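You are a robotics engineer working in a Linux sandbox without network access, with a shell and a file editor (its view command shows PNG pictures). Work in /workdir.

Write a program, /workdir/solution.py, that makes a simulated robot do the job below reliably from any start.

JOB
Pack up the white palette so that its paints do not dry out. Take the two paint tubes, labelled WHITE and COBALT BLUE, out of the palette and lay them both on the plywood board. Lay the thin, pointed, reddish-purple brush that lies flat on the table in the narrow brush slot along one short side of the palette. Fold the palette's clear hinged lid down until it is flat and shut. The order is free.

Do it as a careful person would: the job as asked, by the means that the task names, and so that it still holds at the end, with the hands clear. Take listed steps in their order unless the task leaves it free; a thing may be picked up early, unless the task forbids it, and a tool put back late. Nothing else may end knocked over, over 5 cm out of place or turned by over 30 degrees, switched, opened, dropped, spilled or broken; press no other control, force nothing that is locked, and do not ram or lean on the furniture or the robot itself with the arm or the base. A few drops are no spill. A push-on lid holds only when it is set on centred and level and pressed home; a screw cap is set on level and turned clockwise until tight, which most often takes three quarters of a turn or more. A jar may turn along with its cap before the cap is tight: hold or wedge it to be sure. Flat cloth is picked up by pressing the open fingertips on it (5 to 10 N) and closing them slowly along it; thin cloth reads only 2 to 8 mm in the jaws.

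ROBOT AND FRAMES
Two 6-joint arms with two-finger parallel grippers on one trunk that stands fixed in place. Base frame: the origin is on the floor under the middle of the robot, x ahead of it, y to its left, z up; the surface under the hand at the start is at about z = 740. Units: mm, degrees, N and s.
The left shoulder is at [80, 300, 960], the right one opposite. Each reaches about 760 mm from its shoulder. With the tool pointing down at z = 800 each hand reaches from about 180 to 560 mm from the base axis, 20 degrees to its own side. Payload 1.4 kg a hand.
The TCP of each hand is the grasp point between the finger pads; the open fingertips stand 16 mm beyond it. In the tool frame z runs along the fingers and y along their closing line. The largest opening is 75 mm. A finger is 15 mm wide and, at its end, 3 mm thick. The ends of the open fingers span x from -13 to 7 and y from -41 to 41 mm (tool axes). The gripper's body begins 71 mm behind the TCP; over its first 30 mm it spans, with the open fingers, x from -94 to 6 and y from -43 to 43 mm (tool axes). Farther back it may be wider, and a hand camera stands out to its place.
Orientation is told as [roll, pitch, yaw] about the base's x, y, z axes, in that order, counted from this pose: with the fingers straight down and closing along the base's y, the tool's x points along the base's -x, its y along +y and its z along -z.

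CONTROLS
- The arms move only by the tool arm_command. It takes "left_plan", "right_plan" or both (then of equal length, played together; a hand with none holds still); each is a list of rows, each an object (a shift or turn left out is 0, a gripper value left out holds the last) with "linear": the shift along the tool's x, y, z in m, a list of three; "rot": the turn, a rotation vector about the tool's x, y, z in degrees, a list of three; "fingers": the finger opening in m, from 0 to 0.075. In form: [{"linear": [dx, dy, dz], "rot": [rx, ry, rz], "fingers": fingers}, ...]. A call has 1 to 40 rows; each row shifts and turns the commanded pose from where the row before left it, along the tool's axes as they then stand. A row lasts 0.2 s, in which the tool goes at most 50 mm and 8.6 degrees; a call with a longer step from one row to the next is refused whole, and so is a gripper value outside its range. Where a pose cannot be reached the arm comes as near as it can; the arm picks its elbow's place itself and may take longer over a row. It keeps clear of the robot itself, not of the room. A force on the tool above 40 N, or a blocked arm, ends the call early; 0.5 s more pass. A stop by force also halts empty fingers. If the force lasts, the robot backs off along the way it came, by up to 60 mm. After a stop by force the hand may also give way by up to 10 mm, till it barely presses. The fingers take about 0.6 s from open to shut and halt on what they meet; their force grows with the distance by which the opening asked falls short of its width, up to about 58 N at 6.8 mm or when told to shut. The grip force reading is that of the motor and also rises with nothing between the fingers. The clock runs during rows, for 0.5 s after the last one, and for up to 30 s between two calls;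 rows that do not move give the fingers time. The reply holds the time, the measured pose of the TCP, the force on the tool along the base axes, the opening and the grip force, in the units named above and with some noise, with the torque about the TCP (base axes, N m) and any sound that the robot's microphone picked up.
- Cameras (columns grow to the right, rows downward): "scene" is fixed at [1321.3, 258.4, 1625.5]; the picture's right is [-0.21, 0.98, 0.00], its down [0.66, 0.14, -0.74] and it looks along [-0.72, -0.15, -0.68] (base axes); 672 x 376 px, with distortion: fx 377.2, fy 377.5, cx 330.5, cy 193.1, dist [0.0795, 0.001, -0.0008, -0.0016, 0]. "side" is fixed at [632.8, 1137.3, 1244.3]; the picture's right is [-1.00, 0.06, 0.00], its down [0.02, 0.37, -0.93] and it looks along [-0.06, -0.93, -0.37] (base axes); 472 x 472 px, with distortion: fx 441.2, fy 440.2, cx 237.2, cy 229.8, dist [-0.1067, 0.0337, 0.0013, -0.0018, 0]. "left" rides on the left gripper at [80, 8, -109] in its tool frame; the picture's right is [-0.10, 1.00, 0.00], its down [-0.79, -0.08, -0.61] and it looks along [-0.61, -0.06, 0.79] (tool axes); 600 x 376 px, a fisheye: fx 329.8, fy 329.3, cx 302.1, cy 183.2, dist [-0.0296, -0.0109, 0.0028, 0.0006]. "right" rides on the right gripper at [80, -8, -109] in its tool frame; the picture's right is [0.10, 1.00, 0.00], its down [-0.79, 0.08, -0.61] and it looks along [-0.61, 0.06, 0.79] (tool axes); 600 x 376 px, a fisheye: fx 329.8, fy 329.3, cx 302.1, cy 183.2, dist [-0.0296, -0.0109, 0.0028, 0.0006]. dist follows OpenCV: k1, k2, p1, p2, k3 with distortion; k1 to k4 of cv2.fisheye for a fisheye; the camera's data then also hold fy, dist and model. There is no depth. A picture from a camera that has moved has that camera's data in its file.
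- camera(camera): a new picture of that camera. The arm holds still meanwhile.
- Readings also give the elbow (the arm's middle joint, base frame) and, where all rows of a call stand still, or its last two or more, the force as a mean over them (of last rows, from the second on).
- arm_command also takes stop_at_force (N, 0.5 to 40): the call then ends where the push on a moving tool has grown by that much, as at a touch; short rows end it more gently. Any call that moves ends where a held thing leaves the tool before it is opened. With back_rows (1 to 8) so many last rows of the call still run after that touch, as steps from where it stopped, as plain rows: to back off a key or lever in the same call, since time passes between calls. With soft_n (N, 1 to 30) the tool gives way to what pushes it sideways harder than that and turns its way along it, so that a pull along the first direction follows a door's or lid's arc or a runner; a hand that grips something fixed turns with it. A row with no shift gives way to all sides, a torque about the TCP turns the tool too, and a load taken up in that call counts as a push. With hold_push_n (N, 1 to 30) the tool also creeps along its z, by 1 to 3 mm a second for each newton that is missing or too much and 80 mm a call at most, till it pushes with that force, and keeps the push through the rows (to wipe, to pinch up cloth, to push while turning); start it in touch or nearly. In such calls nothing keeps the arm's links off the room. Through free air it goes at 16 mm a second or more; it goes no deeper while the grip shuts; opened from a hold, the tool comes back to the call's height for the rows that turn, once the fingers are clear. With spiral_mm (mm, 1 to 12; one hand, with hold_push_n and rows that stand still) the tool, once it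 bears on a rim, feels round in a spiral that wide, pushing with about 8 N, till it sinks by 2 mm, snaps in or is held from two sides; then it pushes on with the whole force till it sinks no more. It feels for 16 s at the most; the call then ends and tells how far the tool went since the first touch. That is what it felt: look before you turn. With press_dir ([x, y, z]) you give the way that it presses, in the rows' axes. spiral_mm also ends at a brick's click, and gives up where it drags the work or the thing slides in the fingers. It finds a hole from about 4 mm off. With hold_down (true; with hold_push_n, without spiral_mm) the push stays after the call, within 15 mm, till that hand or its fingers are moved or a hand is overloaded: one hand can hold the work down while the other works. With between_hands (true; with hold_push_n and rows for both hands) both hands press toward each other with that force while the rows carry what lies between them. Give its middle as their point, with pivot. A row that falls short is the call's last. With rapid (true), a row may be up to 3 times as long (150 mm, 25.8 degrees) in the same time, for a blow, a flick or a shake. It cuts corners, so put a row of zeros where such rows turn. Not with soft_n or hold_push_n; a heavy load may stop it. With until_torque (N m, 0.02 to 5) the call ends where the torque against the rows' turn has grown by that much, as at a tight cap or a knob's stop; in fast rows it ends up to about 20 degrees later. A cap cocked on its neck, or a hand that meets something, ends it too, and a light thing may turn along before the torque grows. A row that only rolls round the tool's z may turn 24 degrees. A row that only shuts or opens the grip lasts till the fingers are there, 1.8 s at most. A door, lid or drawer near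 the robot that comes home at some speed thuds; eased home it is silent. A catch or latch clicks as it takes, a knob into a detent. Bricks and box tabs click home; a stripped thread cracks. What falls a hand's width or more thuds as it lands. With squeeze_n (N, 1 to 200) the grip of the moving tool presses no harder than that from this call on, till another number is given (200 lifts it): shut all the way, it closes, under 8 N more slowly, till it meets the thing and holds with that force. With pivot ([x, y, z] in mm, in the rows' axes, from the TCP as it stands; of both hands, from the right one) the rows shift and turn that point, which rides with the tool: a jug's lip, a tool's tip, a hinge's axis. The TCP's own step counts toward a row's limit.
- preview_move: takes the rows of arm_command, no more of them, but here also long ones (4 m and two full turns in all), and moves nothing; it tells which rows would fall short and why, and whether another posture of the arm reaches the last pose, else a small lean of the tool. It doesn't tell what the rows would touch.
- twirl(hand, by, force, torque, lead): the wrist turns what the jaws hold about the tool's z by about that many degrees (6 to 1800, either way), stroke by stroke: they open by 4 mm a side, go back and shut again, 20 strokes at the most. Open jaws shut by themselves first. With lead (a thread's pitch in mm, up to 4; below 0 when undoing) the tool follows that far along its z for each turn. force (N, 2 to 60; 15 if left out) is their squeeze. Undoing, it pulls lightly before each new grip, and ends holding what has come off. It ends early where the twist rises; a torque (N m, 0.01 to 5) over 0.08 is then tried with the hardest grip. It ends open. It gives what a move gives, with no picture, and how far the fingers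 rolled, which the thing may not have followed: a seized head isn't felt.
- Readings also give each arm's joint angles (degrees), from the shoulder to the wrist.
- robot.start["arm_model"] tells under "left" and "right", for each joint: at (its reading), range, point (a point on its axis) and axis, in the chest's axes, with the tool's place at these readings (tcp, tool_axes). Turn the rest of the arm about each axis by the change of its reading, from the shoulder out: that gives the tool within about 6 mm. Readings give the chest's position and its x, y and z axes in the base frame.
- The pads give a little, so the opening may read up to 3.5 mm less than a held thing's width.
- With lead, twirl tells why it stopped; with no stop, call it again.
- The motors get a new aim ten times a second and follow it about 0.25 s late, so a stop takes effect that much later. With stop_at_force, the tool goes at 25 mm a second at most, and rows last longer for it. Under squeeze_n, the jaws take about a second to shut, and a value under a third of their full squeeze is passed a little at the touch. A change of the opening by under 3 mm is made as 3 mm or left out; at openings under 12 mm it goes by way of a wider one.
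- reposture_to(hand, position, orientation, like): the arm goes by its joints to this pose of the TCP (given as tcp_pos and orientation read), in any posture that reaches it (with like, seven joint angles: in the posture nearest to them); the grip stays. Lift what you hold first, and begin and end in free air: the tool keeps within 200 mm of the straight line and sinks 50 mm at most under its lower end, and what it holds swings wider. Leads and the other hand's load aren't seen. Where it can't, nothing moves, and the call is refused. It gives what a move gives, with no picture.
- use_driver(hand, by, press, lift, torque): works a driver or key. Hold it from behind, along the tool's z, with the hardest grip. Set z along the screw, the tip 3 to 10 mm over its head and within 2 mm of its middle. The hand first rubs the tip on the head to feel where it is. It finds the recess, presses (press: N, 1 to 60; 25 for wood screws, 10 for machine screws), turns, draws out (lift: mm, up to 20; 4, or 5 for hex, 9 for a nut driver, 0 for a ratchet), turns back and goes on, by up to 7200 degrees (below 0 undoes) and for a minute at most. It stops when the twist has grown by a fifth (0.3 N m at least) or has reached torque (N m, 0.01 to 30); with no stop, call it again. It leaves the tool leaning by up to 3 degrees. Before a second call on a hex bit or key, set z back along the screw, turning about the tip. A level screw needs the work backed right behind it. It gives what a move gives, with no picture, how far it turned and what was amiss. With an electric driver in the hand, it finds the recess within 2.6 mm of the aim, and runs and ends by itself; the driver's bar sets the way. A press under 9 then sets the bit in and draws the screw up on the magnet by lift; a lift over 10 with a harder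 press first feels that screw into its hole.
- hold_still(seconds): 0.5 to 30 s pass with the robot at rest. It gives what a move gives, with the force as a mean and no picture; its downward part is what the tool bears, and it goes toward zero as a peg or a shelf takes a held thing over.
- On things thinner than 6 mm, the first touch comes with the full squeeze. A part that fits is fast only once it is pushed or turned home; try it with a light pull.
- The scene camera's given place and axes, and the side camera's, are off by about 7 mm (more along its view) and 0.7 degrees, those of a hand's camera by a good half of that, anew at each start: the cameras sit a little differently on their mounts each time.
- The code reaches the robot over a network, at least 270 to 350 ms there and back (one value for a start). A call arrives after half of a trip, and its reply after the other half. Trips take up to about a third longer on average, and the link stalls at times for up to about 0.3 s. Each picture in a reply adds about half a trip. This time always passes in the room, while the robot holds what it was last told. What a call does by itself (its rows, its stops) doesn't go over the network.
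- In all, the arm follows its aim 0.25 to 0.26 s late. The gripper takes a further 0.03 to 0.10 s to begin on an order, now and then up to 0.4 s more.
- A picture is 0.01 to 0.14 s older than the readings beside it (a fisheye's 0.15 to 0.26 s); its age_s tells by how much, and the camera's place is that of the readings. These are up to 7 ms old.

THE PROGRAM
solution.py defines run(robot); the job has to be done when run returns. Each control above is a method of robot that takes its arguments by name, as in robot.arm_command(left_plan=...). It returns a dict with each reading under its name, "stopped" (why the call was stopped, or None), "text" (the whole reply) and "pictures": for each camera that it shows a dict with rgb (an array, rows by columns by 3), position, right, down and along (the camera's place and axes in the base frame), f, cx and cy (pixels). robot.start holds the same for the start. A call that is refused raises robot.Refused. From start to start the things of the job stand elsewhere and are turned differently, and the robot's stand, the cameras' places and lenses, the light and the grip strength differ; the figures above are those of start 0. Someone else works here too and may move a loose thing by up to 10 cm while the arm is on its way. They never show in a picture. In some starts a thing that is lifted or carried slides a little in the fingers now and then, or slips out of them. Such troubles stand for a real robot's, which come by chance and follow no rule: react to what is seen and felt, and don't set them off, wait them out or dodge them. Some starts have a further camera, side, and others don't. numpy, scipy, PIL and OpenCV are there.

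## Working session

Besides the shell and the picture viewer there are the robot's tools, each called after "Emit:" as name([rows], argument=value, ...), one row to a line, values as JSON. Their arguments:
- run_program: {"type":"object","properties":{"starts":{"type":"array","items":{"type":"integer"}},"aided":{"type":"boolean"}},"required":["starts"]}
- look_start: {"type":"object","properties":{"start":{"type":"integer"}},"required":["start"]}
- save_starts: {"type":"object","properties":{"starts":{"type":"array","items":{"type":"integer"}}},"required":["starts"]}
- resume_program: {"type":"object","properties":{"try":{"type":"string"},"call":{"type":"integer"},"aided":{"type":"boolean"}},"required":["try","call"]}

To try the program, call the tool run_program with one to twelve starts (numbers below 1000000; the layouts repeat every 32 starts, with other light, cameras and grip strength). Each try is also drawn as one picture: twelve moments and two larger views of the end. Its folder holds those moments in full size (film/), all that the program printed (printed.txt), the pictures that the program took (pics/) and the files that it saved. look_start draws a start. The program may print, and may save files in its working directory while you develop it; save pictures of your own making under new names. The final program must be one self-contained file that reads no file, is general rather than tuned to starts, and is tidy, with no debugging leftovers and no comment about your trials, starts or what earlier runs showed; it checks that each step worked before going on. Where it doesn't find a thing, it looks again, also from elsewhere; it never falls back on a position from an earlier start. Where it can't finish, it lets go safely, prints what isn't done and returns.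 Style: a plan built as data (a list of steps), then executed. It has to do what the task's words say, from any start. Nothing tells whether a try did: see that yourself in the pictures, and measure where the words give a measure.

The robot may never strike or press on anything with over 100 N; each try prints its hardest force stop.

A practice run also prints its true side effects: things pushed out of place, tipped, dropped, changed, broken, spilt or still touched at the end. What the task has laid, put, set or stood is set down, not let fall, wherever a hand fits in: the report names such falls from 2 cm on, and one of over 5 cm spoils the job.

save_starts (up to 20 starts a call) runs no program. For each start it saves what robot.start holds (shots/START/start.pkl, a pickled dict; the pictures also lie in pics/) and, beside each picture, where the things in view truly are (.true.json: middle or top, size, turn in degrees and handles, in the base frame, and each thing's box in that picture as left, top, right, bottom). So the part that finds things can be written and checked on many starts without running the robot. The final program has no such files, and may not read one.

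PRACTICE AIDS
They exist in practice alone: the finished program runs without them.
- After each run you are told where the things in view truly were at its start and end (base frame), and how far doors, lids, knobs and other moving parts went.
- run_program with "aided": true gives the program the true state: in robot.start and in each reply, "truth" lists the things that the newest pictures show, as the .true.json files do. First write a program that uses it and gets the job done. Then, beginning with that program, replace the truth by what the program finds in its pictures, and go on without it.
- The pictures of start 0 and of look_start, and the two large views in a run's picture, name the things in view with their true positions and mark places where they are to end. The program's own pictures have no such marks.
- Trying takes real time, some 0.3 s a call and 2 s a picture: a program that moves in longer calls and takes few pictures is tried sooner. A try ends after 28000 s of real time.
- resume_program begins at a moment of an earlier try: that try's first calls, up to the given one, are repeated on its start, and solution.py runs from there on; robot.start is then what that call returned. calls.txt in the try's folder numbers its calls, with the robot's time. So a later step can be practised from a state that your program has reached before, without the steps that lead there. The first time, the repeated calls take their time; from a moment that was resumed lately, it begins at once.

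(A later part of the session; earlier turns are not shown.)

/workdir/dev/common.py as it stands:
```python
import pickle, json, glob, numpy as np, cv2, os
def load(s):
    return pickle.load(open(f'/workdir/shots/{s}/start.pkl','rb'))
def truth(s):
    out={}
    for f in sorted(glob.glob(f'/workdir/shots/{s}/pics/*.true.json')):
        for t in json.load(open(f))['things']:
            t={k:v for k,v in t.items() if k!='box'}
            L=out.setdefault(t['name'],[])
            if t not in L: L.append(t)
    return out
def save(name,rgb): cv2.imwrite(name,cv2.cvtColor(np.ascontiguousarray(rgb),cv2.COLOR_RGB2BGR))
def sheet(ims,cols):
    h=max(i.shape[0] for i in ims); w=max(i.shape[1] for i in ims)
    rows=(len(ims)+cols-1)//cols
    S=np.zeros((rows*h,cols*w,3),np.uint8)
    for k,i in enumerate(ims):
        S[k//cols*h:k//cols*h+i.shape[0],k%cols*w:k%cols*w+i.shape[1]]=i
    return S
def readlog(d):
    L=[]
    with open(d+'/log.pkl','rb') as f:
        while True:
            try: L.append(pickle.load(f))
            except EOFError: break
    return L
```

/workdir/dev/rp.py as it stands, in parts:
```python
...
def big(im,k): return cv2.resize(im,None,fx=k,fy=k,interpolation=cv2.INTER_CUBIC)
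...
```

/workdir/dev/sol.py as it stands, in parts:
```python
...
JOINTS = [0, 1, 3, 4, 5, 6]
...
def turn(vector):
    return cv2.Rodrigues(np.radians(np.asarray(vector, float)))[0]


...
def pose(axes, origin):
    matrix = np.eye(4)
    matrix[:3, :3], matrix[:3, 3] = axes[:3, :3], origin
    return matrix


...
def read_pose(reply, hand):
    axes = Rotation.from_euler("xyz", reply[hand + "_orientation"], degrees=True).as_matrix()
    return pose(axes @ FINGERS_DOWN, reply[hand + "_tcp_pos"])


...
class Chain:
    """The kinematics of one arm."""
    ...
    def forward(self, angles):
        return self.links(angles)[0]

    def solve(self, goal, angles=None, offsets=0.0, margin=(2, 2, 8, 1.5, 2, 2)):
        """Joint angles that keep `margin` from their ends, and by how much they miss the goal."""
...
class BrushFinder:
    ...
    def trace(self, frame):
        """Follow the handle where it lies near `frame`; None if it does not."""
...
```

```bash
cd /workdir/dev; cat > tl.py <<'EOF'
"""timeline: truth changes, sounds and stops of a run; optional trace range"""
from common import *; import sys
d='../runs/'+sys.argv[1]; L=readlog(d); last={}; ev=[]
for i,(n,k,o) in enumerate(L):
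    for t in o.get('truth') or []:
        nm=t['name']
        if nm not in ('palette','round brush','paint tube','palette lid','plywood drawing board'): continue
        v=np.array([t['now']]) if nm=='palette lid' else np.r_[t['centre'],t['yaw']]
        old=last.setdefault(nm,[])
        if not any(np.abs(v-w).max()<=2 for w in old[-(3 if nm=='paint tube' else 1):]):
            if i: ev.append((i,f'{i} TRUE {nm} {v.round(1).tolist()} tilt {t.get("tilt")}'))
            old.append(v)
    if n!='camera' and i:
        s=[l for l in o['text'].splitlines() if l.startswith('heard')]
        if s or o['stopped']: ev.append((i,f'{i} EVENT {s} {(o["stopped"] or "")[:70]}'))
if len(sys.argv)>2:
    a,b=map(int,sys.argv[2:4])
    ev+=[(int(l.split()[0]),l.rstrip()[:150]) for l in open(d+'/trace.txt') if a<=int(l.split()[0])<=b]
print('\n'.join(e for _,e in sorted(ev,key=lambda e:e[0])))
EOF
for s in 0 2 18 22 26; do echo == $s; python tl.py 009_start$s; done; tail -n 12 ../runs/009_start2/trace.txt | cut -c1-140; grep -E "look|bear" ../runs/009_start0/trace.txt | tail -n 9 | cut -c1-140
```

```text
== 0
23 TRUE round brush [479.0, 73.0, 784.0, 3.0] tilt 60
24 TRUE round brush [481.0, 72.0, 790.0, 3.0] tilt 60
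26 TRUE round brush [412.0, -122.0, 785.0, -89.0] tilt 61
28 TRUE round brush [415.0, -133.0, 786.0, -90.0] tilt 61
29 TRUE round brush [411.0, -127.0, 781.0, -89.0] tilt 61
31 TRUE round brush [409.0, -125.0, 774.0, -90.0] tilt 59
32 TRUE round brush [413.0, -130.0, 774.0, -90.0] tilt 60
33 TRUE round brush [412.0, -126.0, 753.0, -89.0] tilt 61
34 TRUE round brush [414.0, -129.0, 749.0, -89.0] tilt 60
35 TRUE round brush [410.0, -124.0, 750.0, -89.0] tilt 59
36 TRUE palette [547.0, -130.0, 756.0, 90.0] tilt 0
51 TRUE paint tube [523.0, -103.0, 784.0, -104.0] tilt 79
52 TRUE paint tube [524.0, -103.0, 793.0, -104.0] tilt 79
53 TRUE paint tube [520.0, -151.0, 753.0, -106.0] tilt 82
53 TRUE paint tube [527.0, -107.0, 797.0, -103.0] tilt 80
54 TRUE round brush [413.0, -52.0, 749.0, -96.0] tilt 60
54 TRUE paint tube [521.0, -90.0, 753.0, -112.0] tilt 82
54 TRUE paint tube [573.0, 393.0, 791.0, -81.0] tilt 78
56 TRUE paint tube [573.0, 395.0, 754.0, -81.0] tilt 82
65 TRUE palette [550.0, -72.0, 756.0, 84.0] tilt 0
79 TRUE paint tube [517.0, -87.0, 784.0, -112.0] tilt 85
80 TRUE paint tube [521.0, -92.0, 794.0, -112.0] tilt 86
82 TRUE paint tube [576.0, 316.0, 792.0, -89.0] tilt 87
82 TRUE paint tube [574.0, 396.0, 754.0, -81.0] tilt 82
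84 TRUE paint tube [576.0, 316.0, 755.0, -89.0] tilt 84
86 TRUE paint tube [579.0, 317.0, 757.0, -88.0] tilt 83
99 TRUE palette lid [55.6] tilt None
100 TRUE palette lid [44.7] tilt None
102 TRUE palette lid [32.9] tilt None
104 TRUE palette lid [21.9] tilt None
106 TRUE palette lid [13.8] tilt None
108 TRUE palette lid [2.6] tilt None
115 TRUE palette lid [-0.0] tilt None
115 EVENT ['heard: click'] 
== 2
24 TRUE round brush [455.0, 142.0, 786.0, -144.0] tilt 1
25 TRUE round brush [317.0, -21.0, 784.0, 91.0] tilt 2
27 TRUE round brush [314.0, -28.0, 783.0, 90.0] tilt 2
32 TRUE round brush [314.0, -26.0, 753.0, 90.0] tilt 2
33 TRUE round brush [314.0, -29.0, 752.0, 90.0] tilt 1
34 TRUE round brush [314.0, -29.0, 749.0, 90.0] tilt 1
53 TRUE paint tube [442.0, 4.0, 754.0, -104.0] tilt 83
54 TRUE paint tube [439.0, 5.0, 788.0, -104.0] tilt 82
55 TRUE paint tube [438.0, -44.0, 753.0, -110.0] tilt 82
55 TRUE paint tube [440.0, 5.0, 791.0, -104.0] tilt 82
56 TRUE paint tube [421.0, 302.0, 748.0, -87.0] tilt 82
56 EVENT [] stopped in row 22 (left hand): the held thing left the tool; the comma
74 TRUE paint tube [436.0, -40.0, 786.0, -110.0] tilt 82
76 TRUE paint tube [404.0, 556.0, 792.0, -52.0] tilt 83
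78 TRUE paint tube [401.0, 555.0, 754.0, -53.0] tilt 83
78 TRUE paint tube [421.0, 302.0, 748.0, -87.0] tilt 82
102 TRUE paint tube [419.0, 303.0, 790.0, -86.0] tilt 82
103 TRUE paint tube [414.0, 474.0, 790.0, -64.0] tilt 82
104 TRUE paint tube [402.0, 557.0, 754.0, -52.0] tilt 82
105 TRUE paint tube [413.0, 475.0, 754.0, -63.0] tilt 82
120 TRUE palette lid [54.6] tilt None
121 TRUE palette lid [45.1] tilt None
123 TRUE palette lid [33.0] tilt None
125 TRUE palette lid [21.2] tilt None
127 TRUE palette lid [14.0] tilt None
129 TRUE palette lid [2.6] tilt None
136 TRUE palette lid [-0.0] tilt None
136 EVENT ['heard: click'] stopped in row 2 (right hand): the force on the tool passed its limit 
== 18
25 TRUE round brush [617.0, 81.0, 744.0, 39.0] tilt 3
25 TRUE paint tube [534.0, -89.0, 755.0, -112.0] tilt 82
25 TRUE paint tube [543.0, -43.0, 756.0, -120.0] tilt 81
25 TRUE palette [555.0, -73.0, 759.0, 87.0] tilt 1
26 TRUE round brush [611.0, 83.0, 775.0, 41.0] tilt 31
26 TRUE paint tube [543.0, -44.0, 760.0, -120.0] tilt 81
27 TRUE round brush [612.0, 83.0, 778.0, 41.0] tilt 32
29 TRUE round brush [415.0, -74.0, 783.0, -90.0] tilt 31
29 TRUE paint tube [523.0, -117.0, 753.0, -106.0] tilt 82
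29 TRUE paint tube [527.0, -71.0, 754.0, -113.0] tilt 82
29 TRUE palette [543.0, -99.0, 756.0, 94.0] tilt 0
31 TRUE round brush [409.0, -97.0, 782.0, -87.0] tilt 31
33 TRUE round brush [406.0, -97.0, 781.0, -87.0] tilt 31
36 TRUE round brush [407.0, -98.0, 760.0, -87.0] tilt 32
52 TRUE round brush [406.0, -98.0, 790.0, -87.0] tilt 30
53 TRUE round brush [405.0, -105.0, 790.0, -87.0] tilt 29
55 TRUE round brush [408.0, -109.0, 792.0, -86.0] tilt 29
57 TRUE round brush [407.0, -108.0, 789.0, -86.0] tilt 29
58 TRUE round brush [407.0, -107.0, 761.0, -86.0] tilt 29
59 TRUE round brush [409.0, -107.0, 749.0, -86.0] tilt 1
76 TRUE paint tube [527.0, -69.0, 754.0, -110.0] tilt 82
77 TRUE paint tube [525.0, -67.0, 782.0, -110.0] tilt 80
78 TRUE paint tube [523.0, -117.0, 753.0, -106.0] tilt 82
78 TRUE paint tube [526.0, -67.0, 789.0, -110.0] tilt 81
79 TRUE paint tube [527.0, 506.0, 788.0, -62.0] tilt 81
81 TRUE paint tube [526.0, 510.0, 754.0, -63.0] tilt 82
82 TRUE paint tube [523.0, -117.0, 753.0, -106.0] tilt 82
99 TRUE paint tube [519.0, -115.0, 792.0, -106.0] tilt 82
100 TRUE paint tube [543.0, 427.0, 792.0, -74.0] tilt 81
100 TRUE paint tube [527.0, 510.0, 754.0, -63.0] tilt 82
102 TRUE paint tube [543.0, 429.0, 754.0, -74.0] tilt 82
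117 TRUE palette lid [54.6] tilt None
118 TRUE palette lid [44.8] tilt None
120 TRUE palette lid [33.3] tilt None
122 TRUE palette lid [21.8] tilt None
124 TRUE palette lid [14.5] tilt None
126 TRUE palette lid [2.6] tilt None
133 TRUE palette lid [-0.0] tilt None
133 EVENT ['heard: click'] 
== 22
23 TRUE round brush [489.0, 96.0, 744.0, 138.0] tilt 3
23 TRUE paint tube [428.0, -97.0, 755.0, -96.0] tilt 82
23 TRUE paint tube [431.0, -45.0, 756.0, -110.0] tilt 82
23 TRUE palette [441.0, -73.0, 758.0, 94.0] tilt 1
24 TRUE round brush [487.0, 97.0, 780.0, 139.0] tilt 25
24 TRUE paint tube [425.0, -96.0, 756.0, -95.0] tilt 82
24 TRUE paint tube [427.0, -44.0, 759.0, -109.0] tilt 81
24 TRUE palette [438.0, -71.0, 761.0, 95.0] tilt 2
25 TRUE round brush [489.0, 96.0, 788.0, 139.0] tilt 32
26 TRUE round brush [320.0, -60.0, 785.0, 92.0] tilt 40
26 TRUE paint tube [377.0, -270.0, 753.0, -92.0] tilt 82
26 TRUE paint tube [376.0, -218.0, 754.0, -106.0] tilt 82
26 TRUE palette [389.0, -245.0, 756.0, 99.0] tilt 0
28 TRUE round brush [506.0, 81.0, 744.0, 138.0] tilt 30
44 TRUE round brush [493.0, 87.0, 744.0, 139.0] tilt 59
45 TRUE round brush [494.0, 88.0, 787.0, 140.0] tilt 59
46 TRUE round brush [322.0, -88.0, 784.0, 91.0] tilt 60
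48 TRUE round brush [504.0, 81.0, 744.0, 140.0] tilt 60
67 TRUE round brush [501.0, 82.0, 782.0, 140.0] tilt 60
68 TRUE round brush [503.0, 80.0, 788.0, 140.0] tilt 60
69 TRUE round brush [318.0, -91.0, 784.0, 91.0] tilt 60
71 TRUE round brush [502.0, 81.0, 744.0, 140.0] tilt 60
89 TRUE round brush [499.0, 82.0, 783.0, 140.0] tilt 60
90 TRUE round brush [504.0, 80.0, 790.0, 140.0] tilt 61
91 TRUE round brush [502.0, 80.0, 786.0, 140.0] tilt 60
92 TRUE round brush [501.0, 81.0, 744.0, 140.0] tilt 60
107 TRUE round brush [499.0, 83.0, 784.0, 140.0] tilt 60
108 TRUE round brush [258.0, -260.0, 780.0, 99.0] tilt 60
110 TRUE round brush [251.0, -255.0, 768.0, 99.0] tilt 60
111 TRUE round brush [255.0, -264.0, 784.0, 99.0] tilt 61
112 TRUE round brush [253.0, -260.0, 780.0, 99.0] tilt 60
113 TRUE round brush [253.0, -260.0, 749.0, 99.0] tilt 60
140 TRUE paint tube [374.0, -213.0, 784.0, -107.0] tilt 81
143 TRUE paint tube [405.0, -221.0, 753.0, 69.0] tilt 83
143 EVENT ['heard: thud'] stopped in row 6 (left hand): the held thing left the tool; the comman
144 TRUE paint tube [377.0, -271.0, 753.0, -91.0] tilt 82
158 TRUE paint tube [402.0, -216.0, 786.0, 69.0] tilt 82
159 TRUE paint tube [406.0, -222.0, 797.0, 70.0] tilt 83
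160 TRUE paint tube [402.0, -215.0, 778.0, 70.0] tilt 81
161 TRUE paint tube [377.0, -271.0, 753.0, -91.0] tilt 82
161 TRUE paint tube [462.0, 452.0, 786.0, 114.0] tilt 85
162 TRUE paint tube [470.0, 522.0, 786.0, 118.0] tilt 85
164 TRUE paint tube [473.0, 526.0, 755.0, 118.0] tilt 84
165 TRUE paint tube [377.0, -271.0, 753.0, -91.0] tilt 82
180 TRUE paint tube [378.0, -275.0, 755.0, -99.0] tilt 84
181 TRUE paint tube [376.0, -272.0, 784.0, -99.0] tilt 84
181 TRUE paint tube [473.0, 527.0, 754.0, 118.0] tilt 83
182 TRUE paint tube [378.0, -276.0, 795.0, -99.0] tilt 84
183 TRUE paint tube [377.0, -273.0, 787.0, -99.0] tilt 84
184 TRUE paint tube [471.0, 400.0, 789.0, -70.0] tilt 83
184 TRUE paint tube [473.0, 527.0, 754.0, 118.0] tilt 83
185 TRUE paint tube [476.0, 450.0, 789.0, -68.0] tilt 83
187 TRUE paint tube [481.0, 454.0, 754.0, -68.0] tilt 82
== 26
23 TRUE round brush [384.0, 93.0, 747.0, 134.0] tilt 3
23 TRUE paint tube [483.0, -96.0, 755.0, -106.0] tilt 82
23 TRUE paint tube [480.0, -47.0, 757.0, -114.0] tilt 81
23 TRUE palette [497.0, -79.0, 758.0, 91.0] tilt 1
24 TRUE round brush [384.0, 93.0, 786.0, 134.0] tilt 23
24 TRUE paint tube [481.0, -47.0, 754.0, -114.0] tilt 82
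26 TRUE round brush [361.0, -71.0, 782.0, 90.0] tilt 25
26 TRUE paint tube [482.0, -230.0, 753.0, -76.0] tilt 82
26 TRUE paint tube [456.0, -190.0, 754.0, -84.0] tilt 82
26 TRUE palette [486.0, -208.0, 756.0, 121.0] tilt 0
28 TRUE round brush [392.0, 86.0, 744.0, 134.0] tilt 8
45 TRUE round brush [394.0, 87.0, 786.0, 134.0] tilt 0
46 TRUE round brush [368.0, -274.0, 782.0, 121.0] tilt 1
48 TRUE round brush [368.0, -275.0, 779.0, 121.0] tilt 1
50 TRUE round brush [365.0, -272.0, 774.0, 121.0] tilt 1
51 TRUE round brush [368.0, -277.0, 783.0, 121.0] tilt 0
52 TRUE round brush [367.0, -275.0, 778.0, 121.0] tilt 1
53 TRUE round brush [366.0, -274.0, 749.0, 121.0] tilt 0
73 TRUE paint tube [458.0, -193.0, 754.0, -85.0] tilt 82
74 TRUE paint tube [458.0, -192.0, 787.0, -85.0] tilt 81
75 TRUE paint tube [482.0, -231.0, 753.0, -77.0] tilt 82
75 TRUE paint tube [459.0, -194.0, 794.0, -85.0] tilt 82
76 TRUE paint tube [499.0, 387.0, 790.0, -79.0] tilt 81
78 TRUE paint tube [502.0, 389.0, 754.0, -79.0] tilt 83
79 TRUE paint tube [482.0, -231.0, 753.0, -77.0] tilt 82
147 A.bear 30 None gap 0.0 push 29.85 tip [404.3, 45.0, 783.1] [] 
148 A.bear 34 None gap 0.0 push 34.71 tip [403.6, 45.0, 782.2] [] 
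149 A.bear 3 None gap 0.0 push 6.37 tip [410.5, 49.9, 794.6] [] 
152 A.look  view 88/0.76 73/0.89 [482.7, -38.9, -0.1, -0.1, 438.8, 494.8, 81.2, -0.0] 
154 A.bear 4 None gap 0.0 push 4.31 tip [408.0, 50.7, 794.9] [] 
155 A.bear 10 None gap 0.0 push 10.62 tip [407.6, 50.0, 794.0] [] 
156 A.bear 16 None gap 0.0 push 15.83 tip [406.3, 49.6, 792.7] [] 
157 A.bear 21 None gap 0.0 push 20.49 tip [405.0, 48.7, 791.2] [] 
158 A.bear 26 None gap 0.0 push 25.71 tip [402.6, 47.5, 788.6] [] 
159 A.bear 30 None gap 0.0 push 29.05 tip [401.1, 45.8, 783.0] [] 
160 A.bear 34 None gap 0.0 push 34.83 tip [400.8, 44.9, 782.1] [] 
161 A.bear 3 None gap 0.0 push 4.45 tip [407.1, 51.0, 794.6] [] 
83 A.look  view 34/0.47 70/0.96 [549.0, -74.3, -6.0, 0.1, 606.6, 342.4, 15.4, -0.0] 
87 A.bear 2.5 None gap 26.3 push 2.98 tip [546.0, 313.9, 746.4] [] 
92 A.look  view 60/0.37 80/0.96 [548.9, -74.1, -6.1, 0.1, 606.8, 342.5, 15.4, -0.0] 
95 A.look  view 96/0.62 118/0.97 [549.0, -73.6, -6.1, 0.1, 606.8, 342.3, 15.3, -0.0] (1.1s)
111 A.look  view 89/0.94 97/0.98 [548.2, -72.5, -6.0, 0.1, 606.0, 342.9, 15.3, -0.0] 
113 A.bear 4 None gap 0.0 push 4.92 tip [487.0, 28.6, 794.5] [] 
114 A.bear 10 None gap 0.0 push 8.84 tip [486.3, 28.4, 792.1] [] 
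115 A.bear 16 None gap 0.0 push 12.8 tip [484.5, 29.2, 783.5] ['heard: click'] 
116 A.bear 3 None gap 0.0 push 3.01 tip [487.1, 29.5, 786.9] ['heard: click'] 
```

```bash
cd /workdir/dev; cat > t11.py <<'EOF'
from rp import *; import sys
np.set_printoptions(precision=2,suppress=True,linewidth=170)
d=sys.argv[1]; want=eval(sys.argv[2]); h=sys.argv[3] if len(sys.argv)>3 else 'left'
L=readlog('../runs/'+d); st=L[0][2]; K=Chain(st,h); aim=read_pose(st,h); q=K.solve(aim,margin=-1)[0]; qp=q
for i,(n,k,o) in enumerate(L):
    if n=='arm_command' and h+'_plan' in k:
        q0=q
        for r in k[h+'_plan']:
            aim=aim@pose(turn(r.get('rot',[0,0,0])),np.array(r.get('linear',[0,0,0]))*1000); q=K.solve(aim,q,margin=-1)[0]
        qr=K.solve(read_pose(o,h),q,margin=-1)[0]
        if i in want: print(i,len(k[h+'_plan']),'el',qr[2].round(),'moved',(qr-qp)[:4],'cmd-read',(q-qr)[:4],'z',o[h+'_tcp_pos'][2],o[h+'_force'])
        qp=qr
        if o['stopped']: aim=read_pose(o,h)
EOF
python t11.py 009_start0 'list(range(26,37))+list(range(51,56))'; python tl.py 009_start2 114 139 | sed -n '/^11[4-9]\|^13/p' | cut -c1-130; grep -E "T.find" ../runs/009_start10/trace.txt | sed -n 2,6p | cut -c1-170
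python - <<'EOF'
from rp import *
ims=[]
for d,calls in (('009_start10',None),('009_start2',None)):
    L=readlog('../runs/'+d); idx=[i for i,(n,k,o) in enumerate(L) if n=='camera']
    tf=[int(l.split()[0]) for l in open('../runs/'+d+'/trace.txt') if 'T.find' in l]
    pick=tf[2:6] if d.endswith('10') else [i for i in idx if L[i][1]['camera']=='right'][:2]
    ims+=[list(L[i][2]['pictures'].values())[0]['rgb'] for i in pick]
save('sc.png',sheet(ims,2))
EOF
```

```text
26 19 el 30.0 moved [ 19.03  26.09 -50.26  26.05] cmd-read [ 0.11  1.31 -1.28  0.75] z 801.8 [6.4, -6.0, 0.7]
28 2 el 19.0 moved [  0.43   7.54 -11.3    6.76] cmd-read [ 0.05 -1.1   0.12 -1.42] z 783.0 [0.2, 0.1, -0.1]
29 2 el 19.0 moved [-0.22 -1.41 -0.14 -1.5 ] cmd-read [-0.07 -1.27  0.83 -0.87] z 797.8 [2.5, -2.8, -1.8]
30 2 el 20.0 moved [ 0.16 -0.56  1.26 -0.85] cmd-read [ 0.05 -1.03  0.13 -0.01] z 797.3 [1.0, -1.8, -0.2]
31 2 el 17.0 moved [-0.09  0.57 -2.98  1.4 ] cmd-read [-0.14  0.12  2.04 -0.53] z 806.0 [-3.1, 4.8, 1.4]
32 2 el 16.0 moved [ 0.01  2.45 -1.17  1.55] cmd-read [-0.15 -3.2   4.43 -2.69] z 787.5 [1.7, -1.8, -3.6]
33 9 el 32.0 moved [ -0.09  -5.72  15.89 -12.06] cmd-read [-0.06  1.95 -2.9   1.55] z 769.7 [-10.4, 11.2, 1.6]
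34 2 el 28.0 moved [ 0.14  2.56 -4.09  1.78] cmd-read [ 0.08  0.95 -0.27  0.75] z 764.8 [0.2, 0.7, 0.9]
35 2 el 28.0 moved [ 0.04 -0.16 -0.2   1.49] cmd-read [ 0.04 -1.08  1.27 -0.68] z 766.4 [0.1, 1.1, -0.5]
36 3 el 27.0 moved [-0.01  0.39 -1.06  0.39] cmd-read [ 0.05 -1.47  2.32 -1.08] z 767.7 [-0.6, 0.9, -0.1]
51 8 el 31.0 moved [-0.07 -1.01 -5.22  7.29] cmd-read [-0.13 -1.53 -0.03 -0.37] z 798.0 [9.0, -7.8, -3.2]
52 2 el 32.0 moved [ 0.2  -1.56  1.51 -0.54] cmd-read [ 0.02 -0.73 -0.85 -0.43] z 806.1 [-1.9, 3.4, -3.5]
53 2 el 31.0 moved [-0.23  0.3  -1.1  -0.18] cmd-read [-0.03  0.94 -0.85 -0.37] z 809.5 [2.4, -2.3, 0.6]
54 31 el 94.0 moved [-54.39 -31.48  63.14 -34.43] cmd-read [-0.16  0.5  -1.13  0.34] z 797.4 [-8.7, -2.0, 0.6]
114 A.fingers 0 None gap 0.8 push -1.19 tip [374.3, 490.5, 912.8] []
116 A.look  view 96/0.74 112/0.71 [452.1, -27.9, -0.2, -0.0, 439.4, 495.1, 81.1, -0.0] (1.1s)
117 A.fingers 0 None gap 0.0 push -0.73 tip [311.2, -296.2, 1028.2] []
132 A.look  view 94/0.79 64/1.00 [484.2, -38.7, 0.1, -0.0, 438.5, 495.2, 81.2, -0.0]
134 A.bear 4 None gap 0.0 push 4.18 tip [407.7, 56.9, 800.9] []
135 A.bear 10 None gap 0.0 push 10.04 tip [406.9, 57.2, 798.3] []
136 TRUE palette lid [-0.0] tilt None
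136 EVENT ['heard: click'] stopped in row 2 (right hand): the force on the tool passed its limit 
63 T.find  [white tube 0.97 <505.4 449.5 755.6 h-161.4 p9.6>, white tube 0.96 <505.7 449.3 753.4 h-161.7 p7.4>, white tube 0.58 <514.6 453.8 754.8 h27.3 p8.8>, white tube
65 T.find  [blue tube 0.87 <488.7 -49.0 754.4 h164.2 p9.4>, white tube 0.69 <522.3 -71.7 754.1 h-51.6 p9.1>, white tube 0.61 <528.7 -42.8 752.8 h23.4 p7.8>, white tube 0.
90 T.find  [blue tube 0.97 <507.4 380.7 753.3 h-165.2 p7.3>, white tube 0.64 <525.7 381.6 753.5 h-168.2 p7.5>, white tube 0.44 <684.7 407.1 755.5 h-168.4 p9.5>, white tub
92 T.find  [blue tube 0.99 <506.4 377.8 754.0 h-168.9 p8.0>, white tube 0.51 <408.8 248.5 755.1 h-174.4 p9.1>, white tube 0.37 <483.7 261.1 754.6 h-172.2 p8.6>, white tub
94 T.find  [white tube 0.41 <700.8 288.8 752.6 h-166.1 p6.6>, white tube 0.35 <538.5 270.1 753.2 h21.5 p7.2>, white tube 0.31 <713.3 292.4 755.1 h-166.6 p9.1>, white tube
```

View /workdir/dev/sc.png

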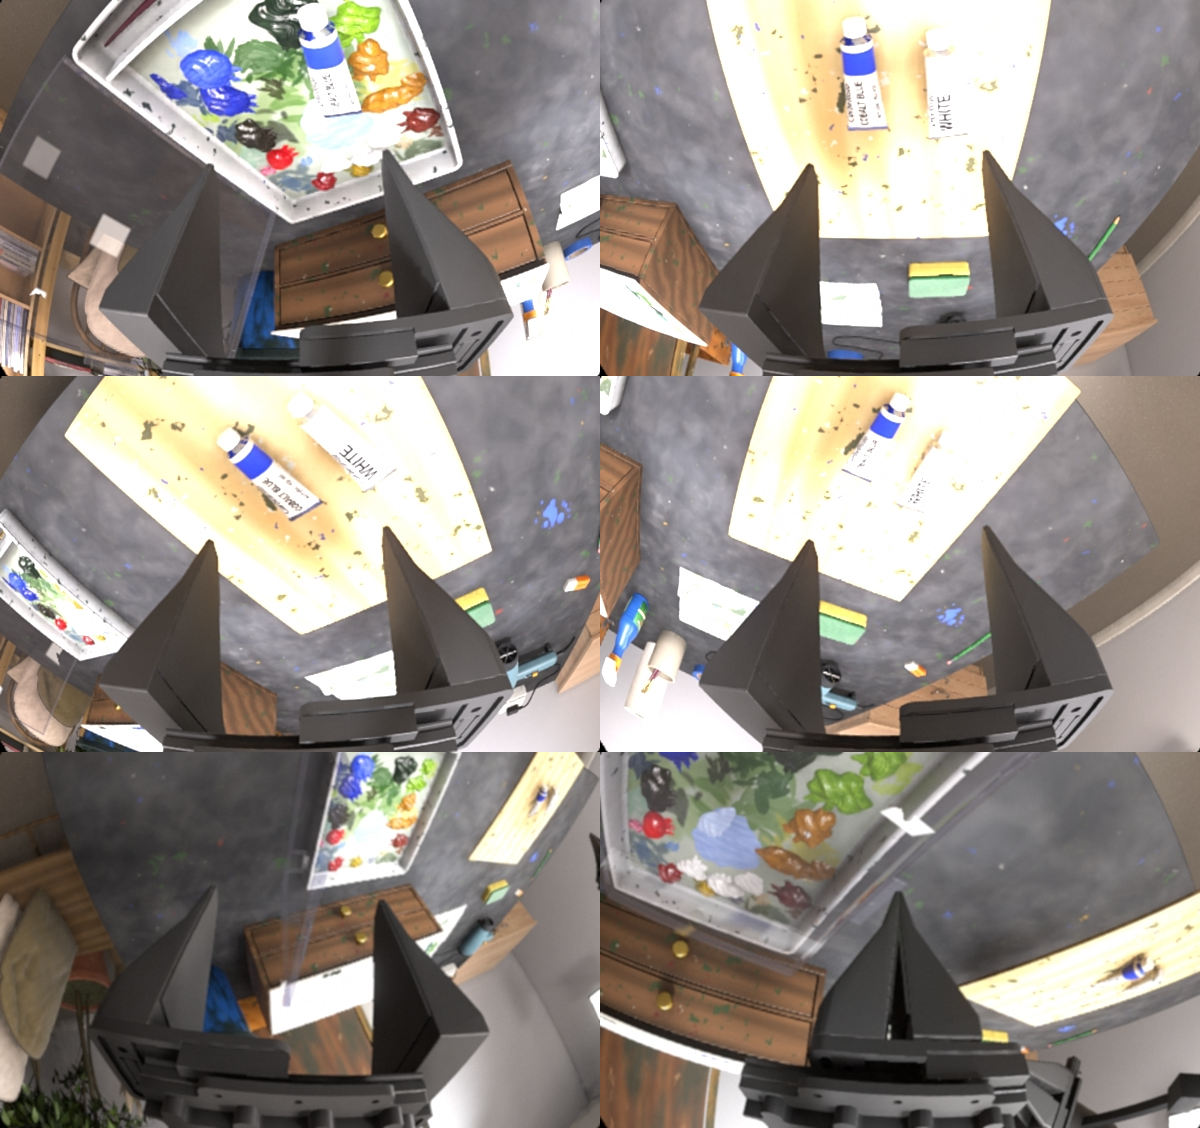

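```bash
cd /workdir/dev; python - <<'EOF'
from rp import *
np.set_printoptions(precision=2,suppress=True,linewidth=170)
ims=[]
for d in ('008_start1','009_start0','009_start10','009_start18'):
    L=readlog('../runs/'+d); gap=75; st=L[0][2]; K=Chain(st,'left'); E=[]; got=False
    for n,k,o in L[1:]:
        if n!='camera':
            gap=o['left_finger_gap']; E.append(K.forward(np.array(o['left_joint angles'])[JOINTS])[:3,3]-o['left_tcp_pos'])
        elif k['camera']=='left' and gap<12 and not got: ims.append(o['pictures']['left']['rgb'][:250,150:450]); got=True
    print(np.abs(E).max(0))
save('sc.png',big(sheet(ims,2),2))
EOF
```

```text
[0.75 0.8  0.71]
[0.63 0.57 0.79]
[0.91 0.7  0.8 ]
[0.75 0.79 0.88]
```

View /workdir/dev/sc.png

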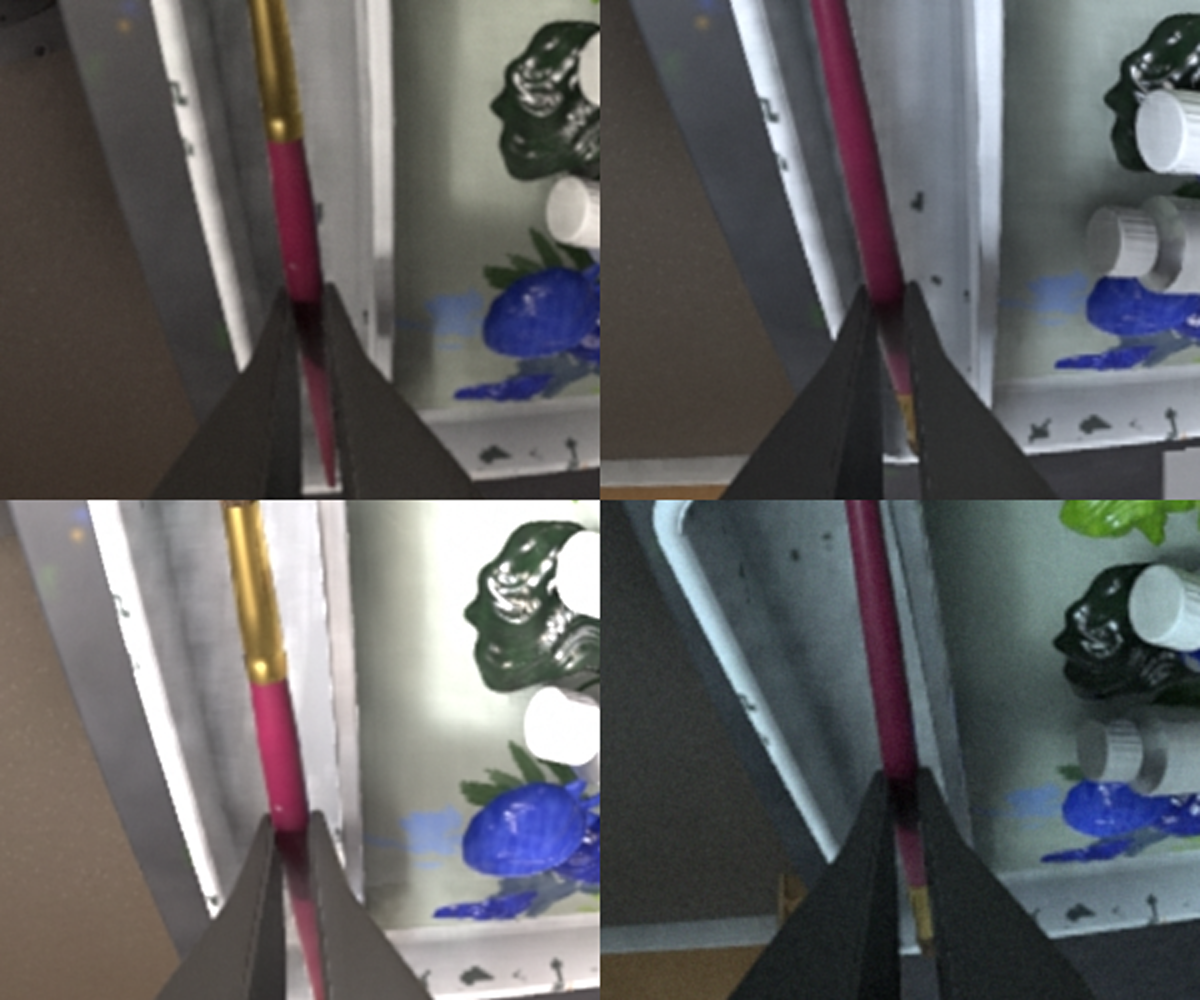

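```bash
cd /workdir/dev; wc -l p*.py dbg.py mk.sh; cat mk.sh; cat p1_geo.py
```

```text
  264 p1_geo.py
  294 p2_world.py
  211 p3_find.py
  144 p4_arm.py
  466 p5_job.py
   33 dbg.py
    9 mk.sh
 1421 total
#!/bin/sh
cd /workdir/dev
python - "$@" <<'PY'
import sys,os
parts=[open(f).read().strip('\n') for f in ('p1_geo.py','p2_world.py','p3_find.py','p4_arm.py','p5_job.py') if os.path.exists(f)]
s='\n\n\n'.join(parts)+'\n'; open('sol.py','w').write(s)
if len(sys.argv)>1:
    open('../solution.py','w').write(s+''.join('\n\n'+open(f).read() for f in sys.argv[1:] if f!='final'))
PY
"""Pack up the palette: brush into its slot, both tubes onto the board, lid eased down and latched.

Lengths are in mm and angles in degrees. Poses are 4 x 4 matrices in the base frame. The edges of
the palette and the board serve as landmarks: every picture of them corrects what the arms read.
"""
import itertools
from dataclasses import dataclass, replace
from functools import cached_property

import cv2
import numpy as np
from scipy.optimize import least_squares, minimize
from scipy.spatial.transform import Rotation

TABLE = 740.0
WORK_AREA = (180, 900, -420, 800)  # least and greatest x, then y

# The palette's frame lies on the table under its middle, with the slot at -x and the hinge at -y.
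PALETTE_HALF = np.array([156.0, 107.0])
PALETTE_FLOOR = 5.0
RIM_HEIGHT, RIM_RADIUS, RIM_INSET, FOOT_INSET = 31.7, 2.3, 1.2, 1.8
DIVIDER_X, DIVIDER_HEIGHT = (-118.3, -113.7), 29.4
SLOT_X, SLOT_HALF = -135.0, np.array([102.0, 16.0])
BLUE_PAINT = np.array([[-68, -48, 10], [-55, -48, 10], [-38, -57, 10], [-25, -57, 10]], float)
WARM_PAINT = np.array([[-73, 73, 10], [-38, 72, 10], [0, 66, 10], [45, 60, 10], [45, 80, 10]], float)
HINGE = np.array([0.0, -113.0, 13.0])
LID_OPEN, LID_TOP = 109.0, 31.0  # the open angle; the plate's height over the hinge when shut
BOARD_HALF, BOARD_HEIGHT = np.array([150.0, 210.0]), 6.0

# One finger in the tool frame, with y counted outward from its pad.
FINGER = np.array([[7, 0, 17], [7, 4, 17], [-12, 0, 17], [-12, 4, 17], [7, 9, -5], [7, 26, -48],
                   [8, 26, -62], [8, 0, -62], [-62, 0, -60], [-62, 20, -60]], float)
FINGER_CORNER = np.array([6.0, 1.2, 16.0])
FINGERTIPS = np.array([6.0, 0.0, 16.0])  # the lowest point of leaning fingers
FINGERS_DOWN = np.diag([-1.0, 1.0, -1.0])
JOINTS = [0, 1, 3, 4, 5, 6]
HANDS = ("left", "right")


class Setback(Exception):
    """A step did not work; it may be tried again."""


# ---------------------------------------------------------------- geometry

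def turn(vector):
    return cv2.Rodrigues(np.radians(np.asarray(vector, float)))[0]


def turn_of(matrix):
    return Rotation.from_matrix(matrix[:3, :3]).as_rotvec(degrees=True)


def pose(axes, origin):
    matrix = np.eye(4)
    matrix[:3, :3], matrix[:3, 3] = axes[:3, :3], origin
    return matrix


def inverse(frame):
    return pose(frame[:3, :3].T, -frame[:3, :3].T @ frame[:3, 3])


def carry(frame, points):
    return np.asarray(points, float) @ frame[:3, :3].T + frame[:3, 3]


def shifted(frame, shift):
    return pose(frame, frame[:3, 3] + shift)


def at_height(frame, z):
    return pose(frame, [frame[0, 3], frame[1, 3], z])


def flat_pose(x, y, heading, z=TABLE):
    return pose(turn([0, 0, heading]), [x, y, z])


def heading_of(vector):
    return np.degrees(np.arctan2(vector[1], vector[0]))


def wrapped(angle):
    return (angle + 180.0) % 360.0 - 180.0


def tool_pose(point, heading=0.0, lean=0.0, roll=0.0, at=(0, 0, 0)):
    """The pose that has the tool's point `at` on `point`, with the fingers leaning toward `heading`."""
    axes = turn([0, 0, heading]) @ turn([roll, 0, 0]) @ turn([0, -lean, 0]) @ FINGERS_DOWN
    return pose(axes, np.asarray(point, float) - axes @ at)


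def read_pose(reply, hand):
    axes = Rotation.from_euler("xyz", reply[hand + "_orientation"], degrees=True).as_matrix()
    return pose(axes @ FINGERS_DOWN, reply[hand + "_tcp_pos"])


def outside(frame, half, points):
    """How far points lie outside a rectangle, seen from above (below 0 within it)."""
    return (np.abs(carry(inverse(frame), points)[..., :2]) - half).max(-1)


def sides(half, spacing, corner):
    """For each side of a rectangle: points on it, its direction and its outward normal."""
    for axis, sign in itertools.product((0, 1), (1, -1)):
        normal = sign * np.eye(3)[axis]
        along = np.cross([0, 0, 1], normal)
        reach = half[1 - axis] - corner
        steps = np.linspace(-reach, reach, int(2 * reach / spacing) + 1)
        yield steps[:, None] * along + normal * half[axis], along, normal


class Chain:
    """The kinematics of one arm."""

    def __init__(self, start, hand):
        model = start["arm_model"][hand]
        chest = pose(np.array(start["chest axes"]).T, start["chest position"])
        self.home = np.array(model["at"])[JOINTS]
        self.low, self.high = np.array(model["range"])[JOINTS].T
        self.points = carry(chest, np.array(model["point"])[JOINTS])
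        self.axes = np.array(model["axis"])[JOINTS] @ chest[:3, :3].T
        tool_axes = Rotation.from_matrix(np.array(model["tool_axes"]).T).as_matrix()
        self.tool = chest @ pose(tool_axes, model["tcp"])

    def links(self, angles):
        frame, points, axes = np.eye(4), [], []
        for point, axis, angle in zip(self.points, self.axes, angles - self.home):
            points.append(carry(frame, point))
            axes.append(frame[:3, :3] @ axis)
            rotation = turn(axis * angle)
            frame = frame @ pose(rotation, point - rotation @ point)
        return frame @ self.tool, np.array(points), np.array(axes)

    def forward(self, angles):
        return self.links(angles)[0]

    def solve(self, goal, angles=None, offsets=0.0, margin=(2, 2, 8, 1.5, 2, 2)):
        """Joint angles that keep `margin` from their ends, and by how much they miss the goal."""
        angles = self.home if angles is None else angles
        miss = np.inf
        for _ in range(60):
            frame, points, axes = self.links(angles + offsets)
            error = np.r_[goal[:3, 3] - frame[:3, 3], 200 * np.radians(turn_of(goal @ inverse(frame)))]
            before, miss = miss, np.linalg.norm(error)
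            if miss < 0.03 or abs(before - miss) < 0.002 * miss:
                break
            jacobian = np.r_[np.cross(axes, frame[:3, 3] - points).T, 200 * axes.T]
            damping = (10 + 20 * min(miss, 30)) * np.eye(6)
            step = np.degrees(np.linalg.solve(jacobian.T @ jacobian + damping, jacobian.T @ error))
            step *= min(1.0, 20 / np.abs(step).max())
            angles = np.clip(angles + step, self.low + margin, self.high - margin)
        return angles, miss


# ---------------------------------------------------------------- pictures

def sample(image, pixels):
    flat = np.asarray(pixels, np.float32).reshape(-1, pixels.shape[-2], 2)
    values = cv2.remap(image, flat, None, cv2.INTER_LINEAR, borderMode=cv2.BORDER_CONSTANT)
    return values.reshape(pixels.shape[:-1] + image.shape[2:])


def ramp(value, low, high):
    return np.clip((value - low) / (high - low), 0, 1).astype(np.float32)


class View:
    """A picture with its lens, the camera's pose and the pixels that the hand leaves free."""

    def __init__(self, picture, hand=None):
        self.hand = hand
        self.rgb = cv2.GaussianBlur(np.asarray(picture["rgb"], np.float32), (0, 0), 0.7)
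        self.grey = self.rgb.mean(2)
        self.free = np.ones(self.grey.shape, np.float32)
        self.focal = np.array([picture["f"], picture.get("fy", picture["f"])])
        self.centre = np.array([picture["cx"], picture["cy"]])
        self.dist = np.array(picture.get("dist", np.zeros(5)), float)
        self.fisheye = picture.get("model") == "fisheye"
        axes = np.array([picture["right"], picture["down"], picture["along"]], float).T
        self.pose = pose(Rotation.from_matrix(axes).as_matrix(), picture["position"])
        self.seen = {}

    def project(self, points, camera=None):
        x, y, z = np.moveaxis(carry(inverse(self.pose if camera is None else camera), points), -1, 0)
        k = self.dist
        if self.fisheye:
            radius = np.hypot(x, y) + 1e-9
            angle = np.minimum(np.arctan2(radius, z), 1.6)
            scale = angle * np.polyval([k[3], k[2], k[1], k[0], 1], angle ** 2) / radius
            u, v = x * scale, y * scale
        else:
            depth = np.maximum(z, np.hypot(x, y) / 2 + 1e-9)
            x, y = x / depth, y / depth
            square = x * x + y * y
            scale = np.polyval([k[4], k[1], k[0], 1], square)
            u = x * scale + 2 * k[2] * x * y + k[3] * (square + 2 * x * x)
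            v = y * scale + 2 * k[3] * x * y + k[2] * (square + 2 * y * y)
        return np.stack([u, v], -1) * self.focal + self.centre

    def read(self, image, points):
        return sample(image, self.project(points))

    def hide_hand(self, mount, gap):
        hidden = np.zeros(self.grey.shape, np.uint8)
        for side in (-1, 1):
            finger = (FINGER + [0, gap / 2, 0]) * [1, side, 1]
            cv2.fillConvexPoly(hidden, cv2.convexHull(self.project(finger, mount).astype(np.int32)), 1)
        half = max(45, gap / 2 + 26)
        body = [[8, y, -60] for y in np.linspace(-half, half, 9)] + [[8, half, -110], [8, -half, -110]]
        cv2.fillPoly(hidden, [self.project(body, mount).astype(np.int32)], 1)
        self.free = 1 - cv2.dilate(hidden, np.ones((9, 9), np.uint8)).astype(np.float32)

    @cached_property
    def colour(self):
        """The picture freed of brightness and cast: the bare table is 1, and white is neutral."""
        x, y = np.meshgrid(np.arange(380, 720, 8), np.arange(-300, 400, 8))
        points = np.stack([x, y, np.full(x.shape, TABLE)], -1)
        colours = self.read(self.rgb, points)[self.read(self.free, points) > 0.99]
        if len(colours) < 100:
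            colours = self.rgb[::8, ::8].reshape(-1, 3)
        grey = colours.mean(1)
        colours = colours[grey <= 1.7 * np.percentile(grey, 15)]
        tint = np.ptp(colours, axis=1) / (colours.mean(1) + 1)
        table = np.clip(np.median(colours[tint <= np.percentile(tint, 70)], axis=0), 8, 200)
        stretch = np.maximum(1, 1.8 / (255 / table - 1))
        excess = self.rgb / table - 1
        return 1 + np.minimum(np.maximum(excess, excess * stretch), ((255 / table - 1) * stretch).min())


def sweep(view, images, probes, area, headings, cell):
    """Score a pattern at each place and heading on the table; yield the peaks, best first.

    A probe is (image name, points in the pattern's frame, weight); a peak is (score, x, y, heading).
    """
    pad = int(max(np.hypot(*points[:, :2].T).max() for _, points, _ in probes) / cell) + 2
    xs = np.arange(area[0] - pad * cell, area[1] + pad * cell, cell)
    ys = np.arange(area[2] - pad * cell, area[3] + pad * cell, cell)
    x, y = np.meshgrid(xs, ys, indexing="ij")
    rows, columns = len(xs) - 2 * pad, len(ys) - 2 * pad
    layers = {}
    for z in {z for _, points, _ in probes for z in points[:, 2]}:
        pixels = view.project(np.stack([x, y, np.full(x.shape, TABLE + z)], -1))
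        layers.update({(name, z): sample(image * view.free, pixels) for name, image in images.items()})
    scores = np.zeros((len(headings), rows, columns), np.float32)
    for score, heading in zip(scores, headings):
        for name, points, weight in probes:
            cells = np.rint(points @ turn([0, 0, heading]).T / cell).astype(int) + pad
            for (i, j, _), z in zip(cells, points[:, 2]):
                score += layers[name, z][i:i + rows, j:j + columns] * np.float32(weight / len(points))
    near = int(14 / cell) + 1
    while True:
        k, i, j = np.unravel_index(scores.argmax(), scores.shape)
        yield scores[k, i, j], xs[i + pad], ys[j + pad], headings[k]
        alike = np.abs(wrapped(np.asarray(headings) - headings[k])) < 30
        scores[alike, max(0, i - near):i + near, max(0, j - near):j + near] = -np.inf


def around(frame, reach):
    x, y = frame[:2, 3]
    return x - reach, x + reach, y - reach, y + reach
```

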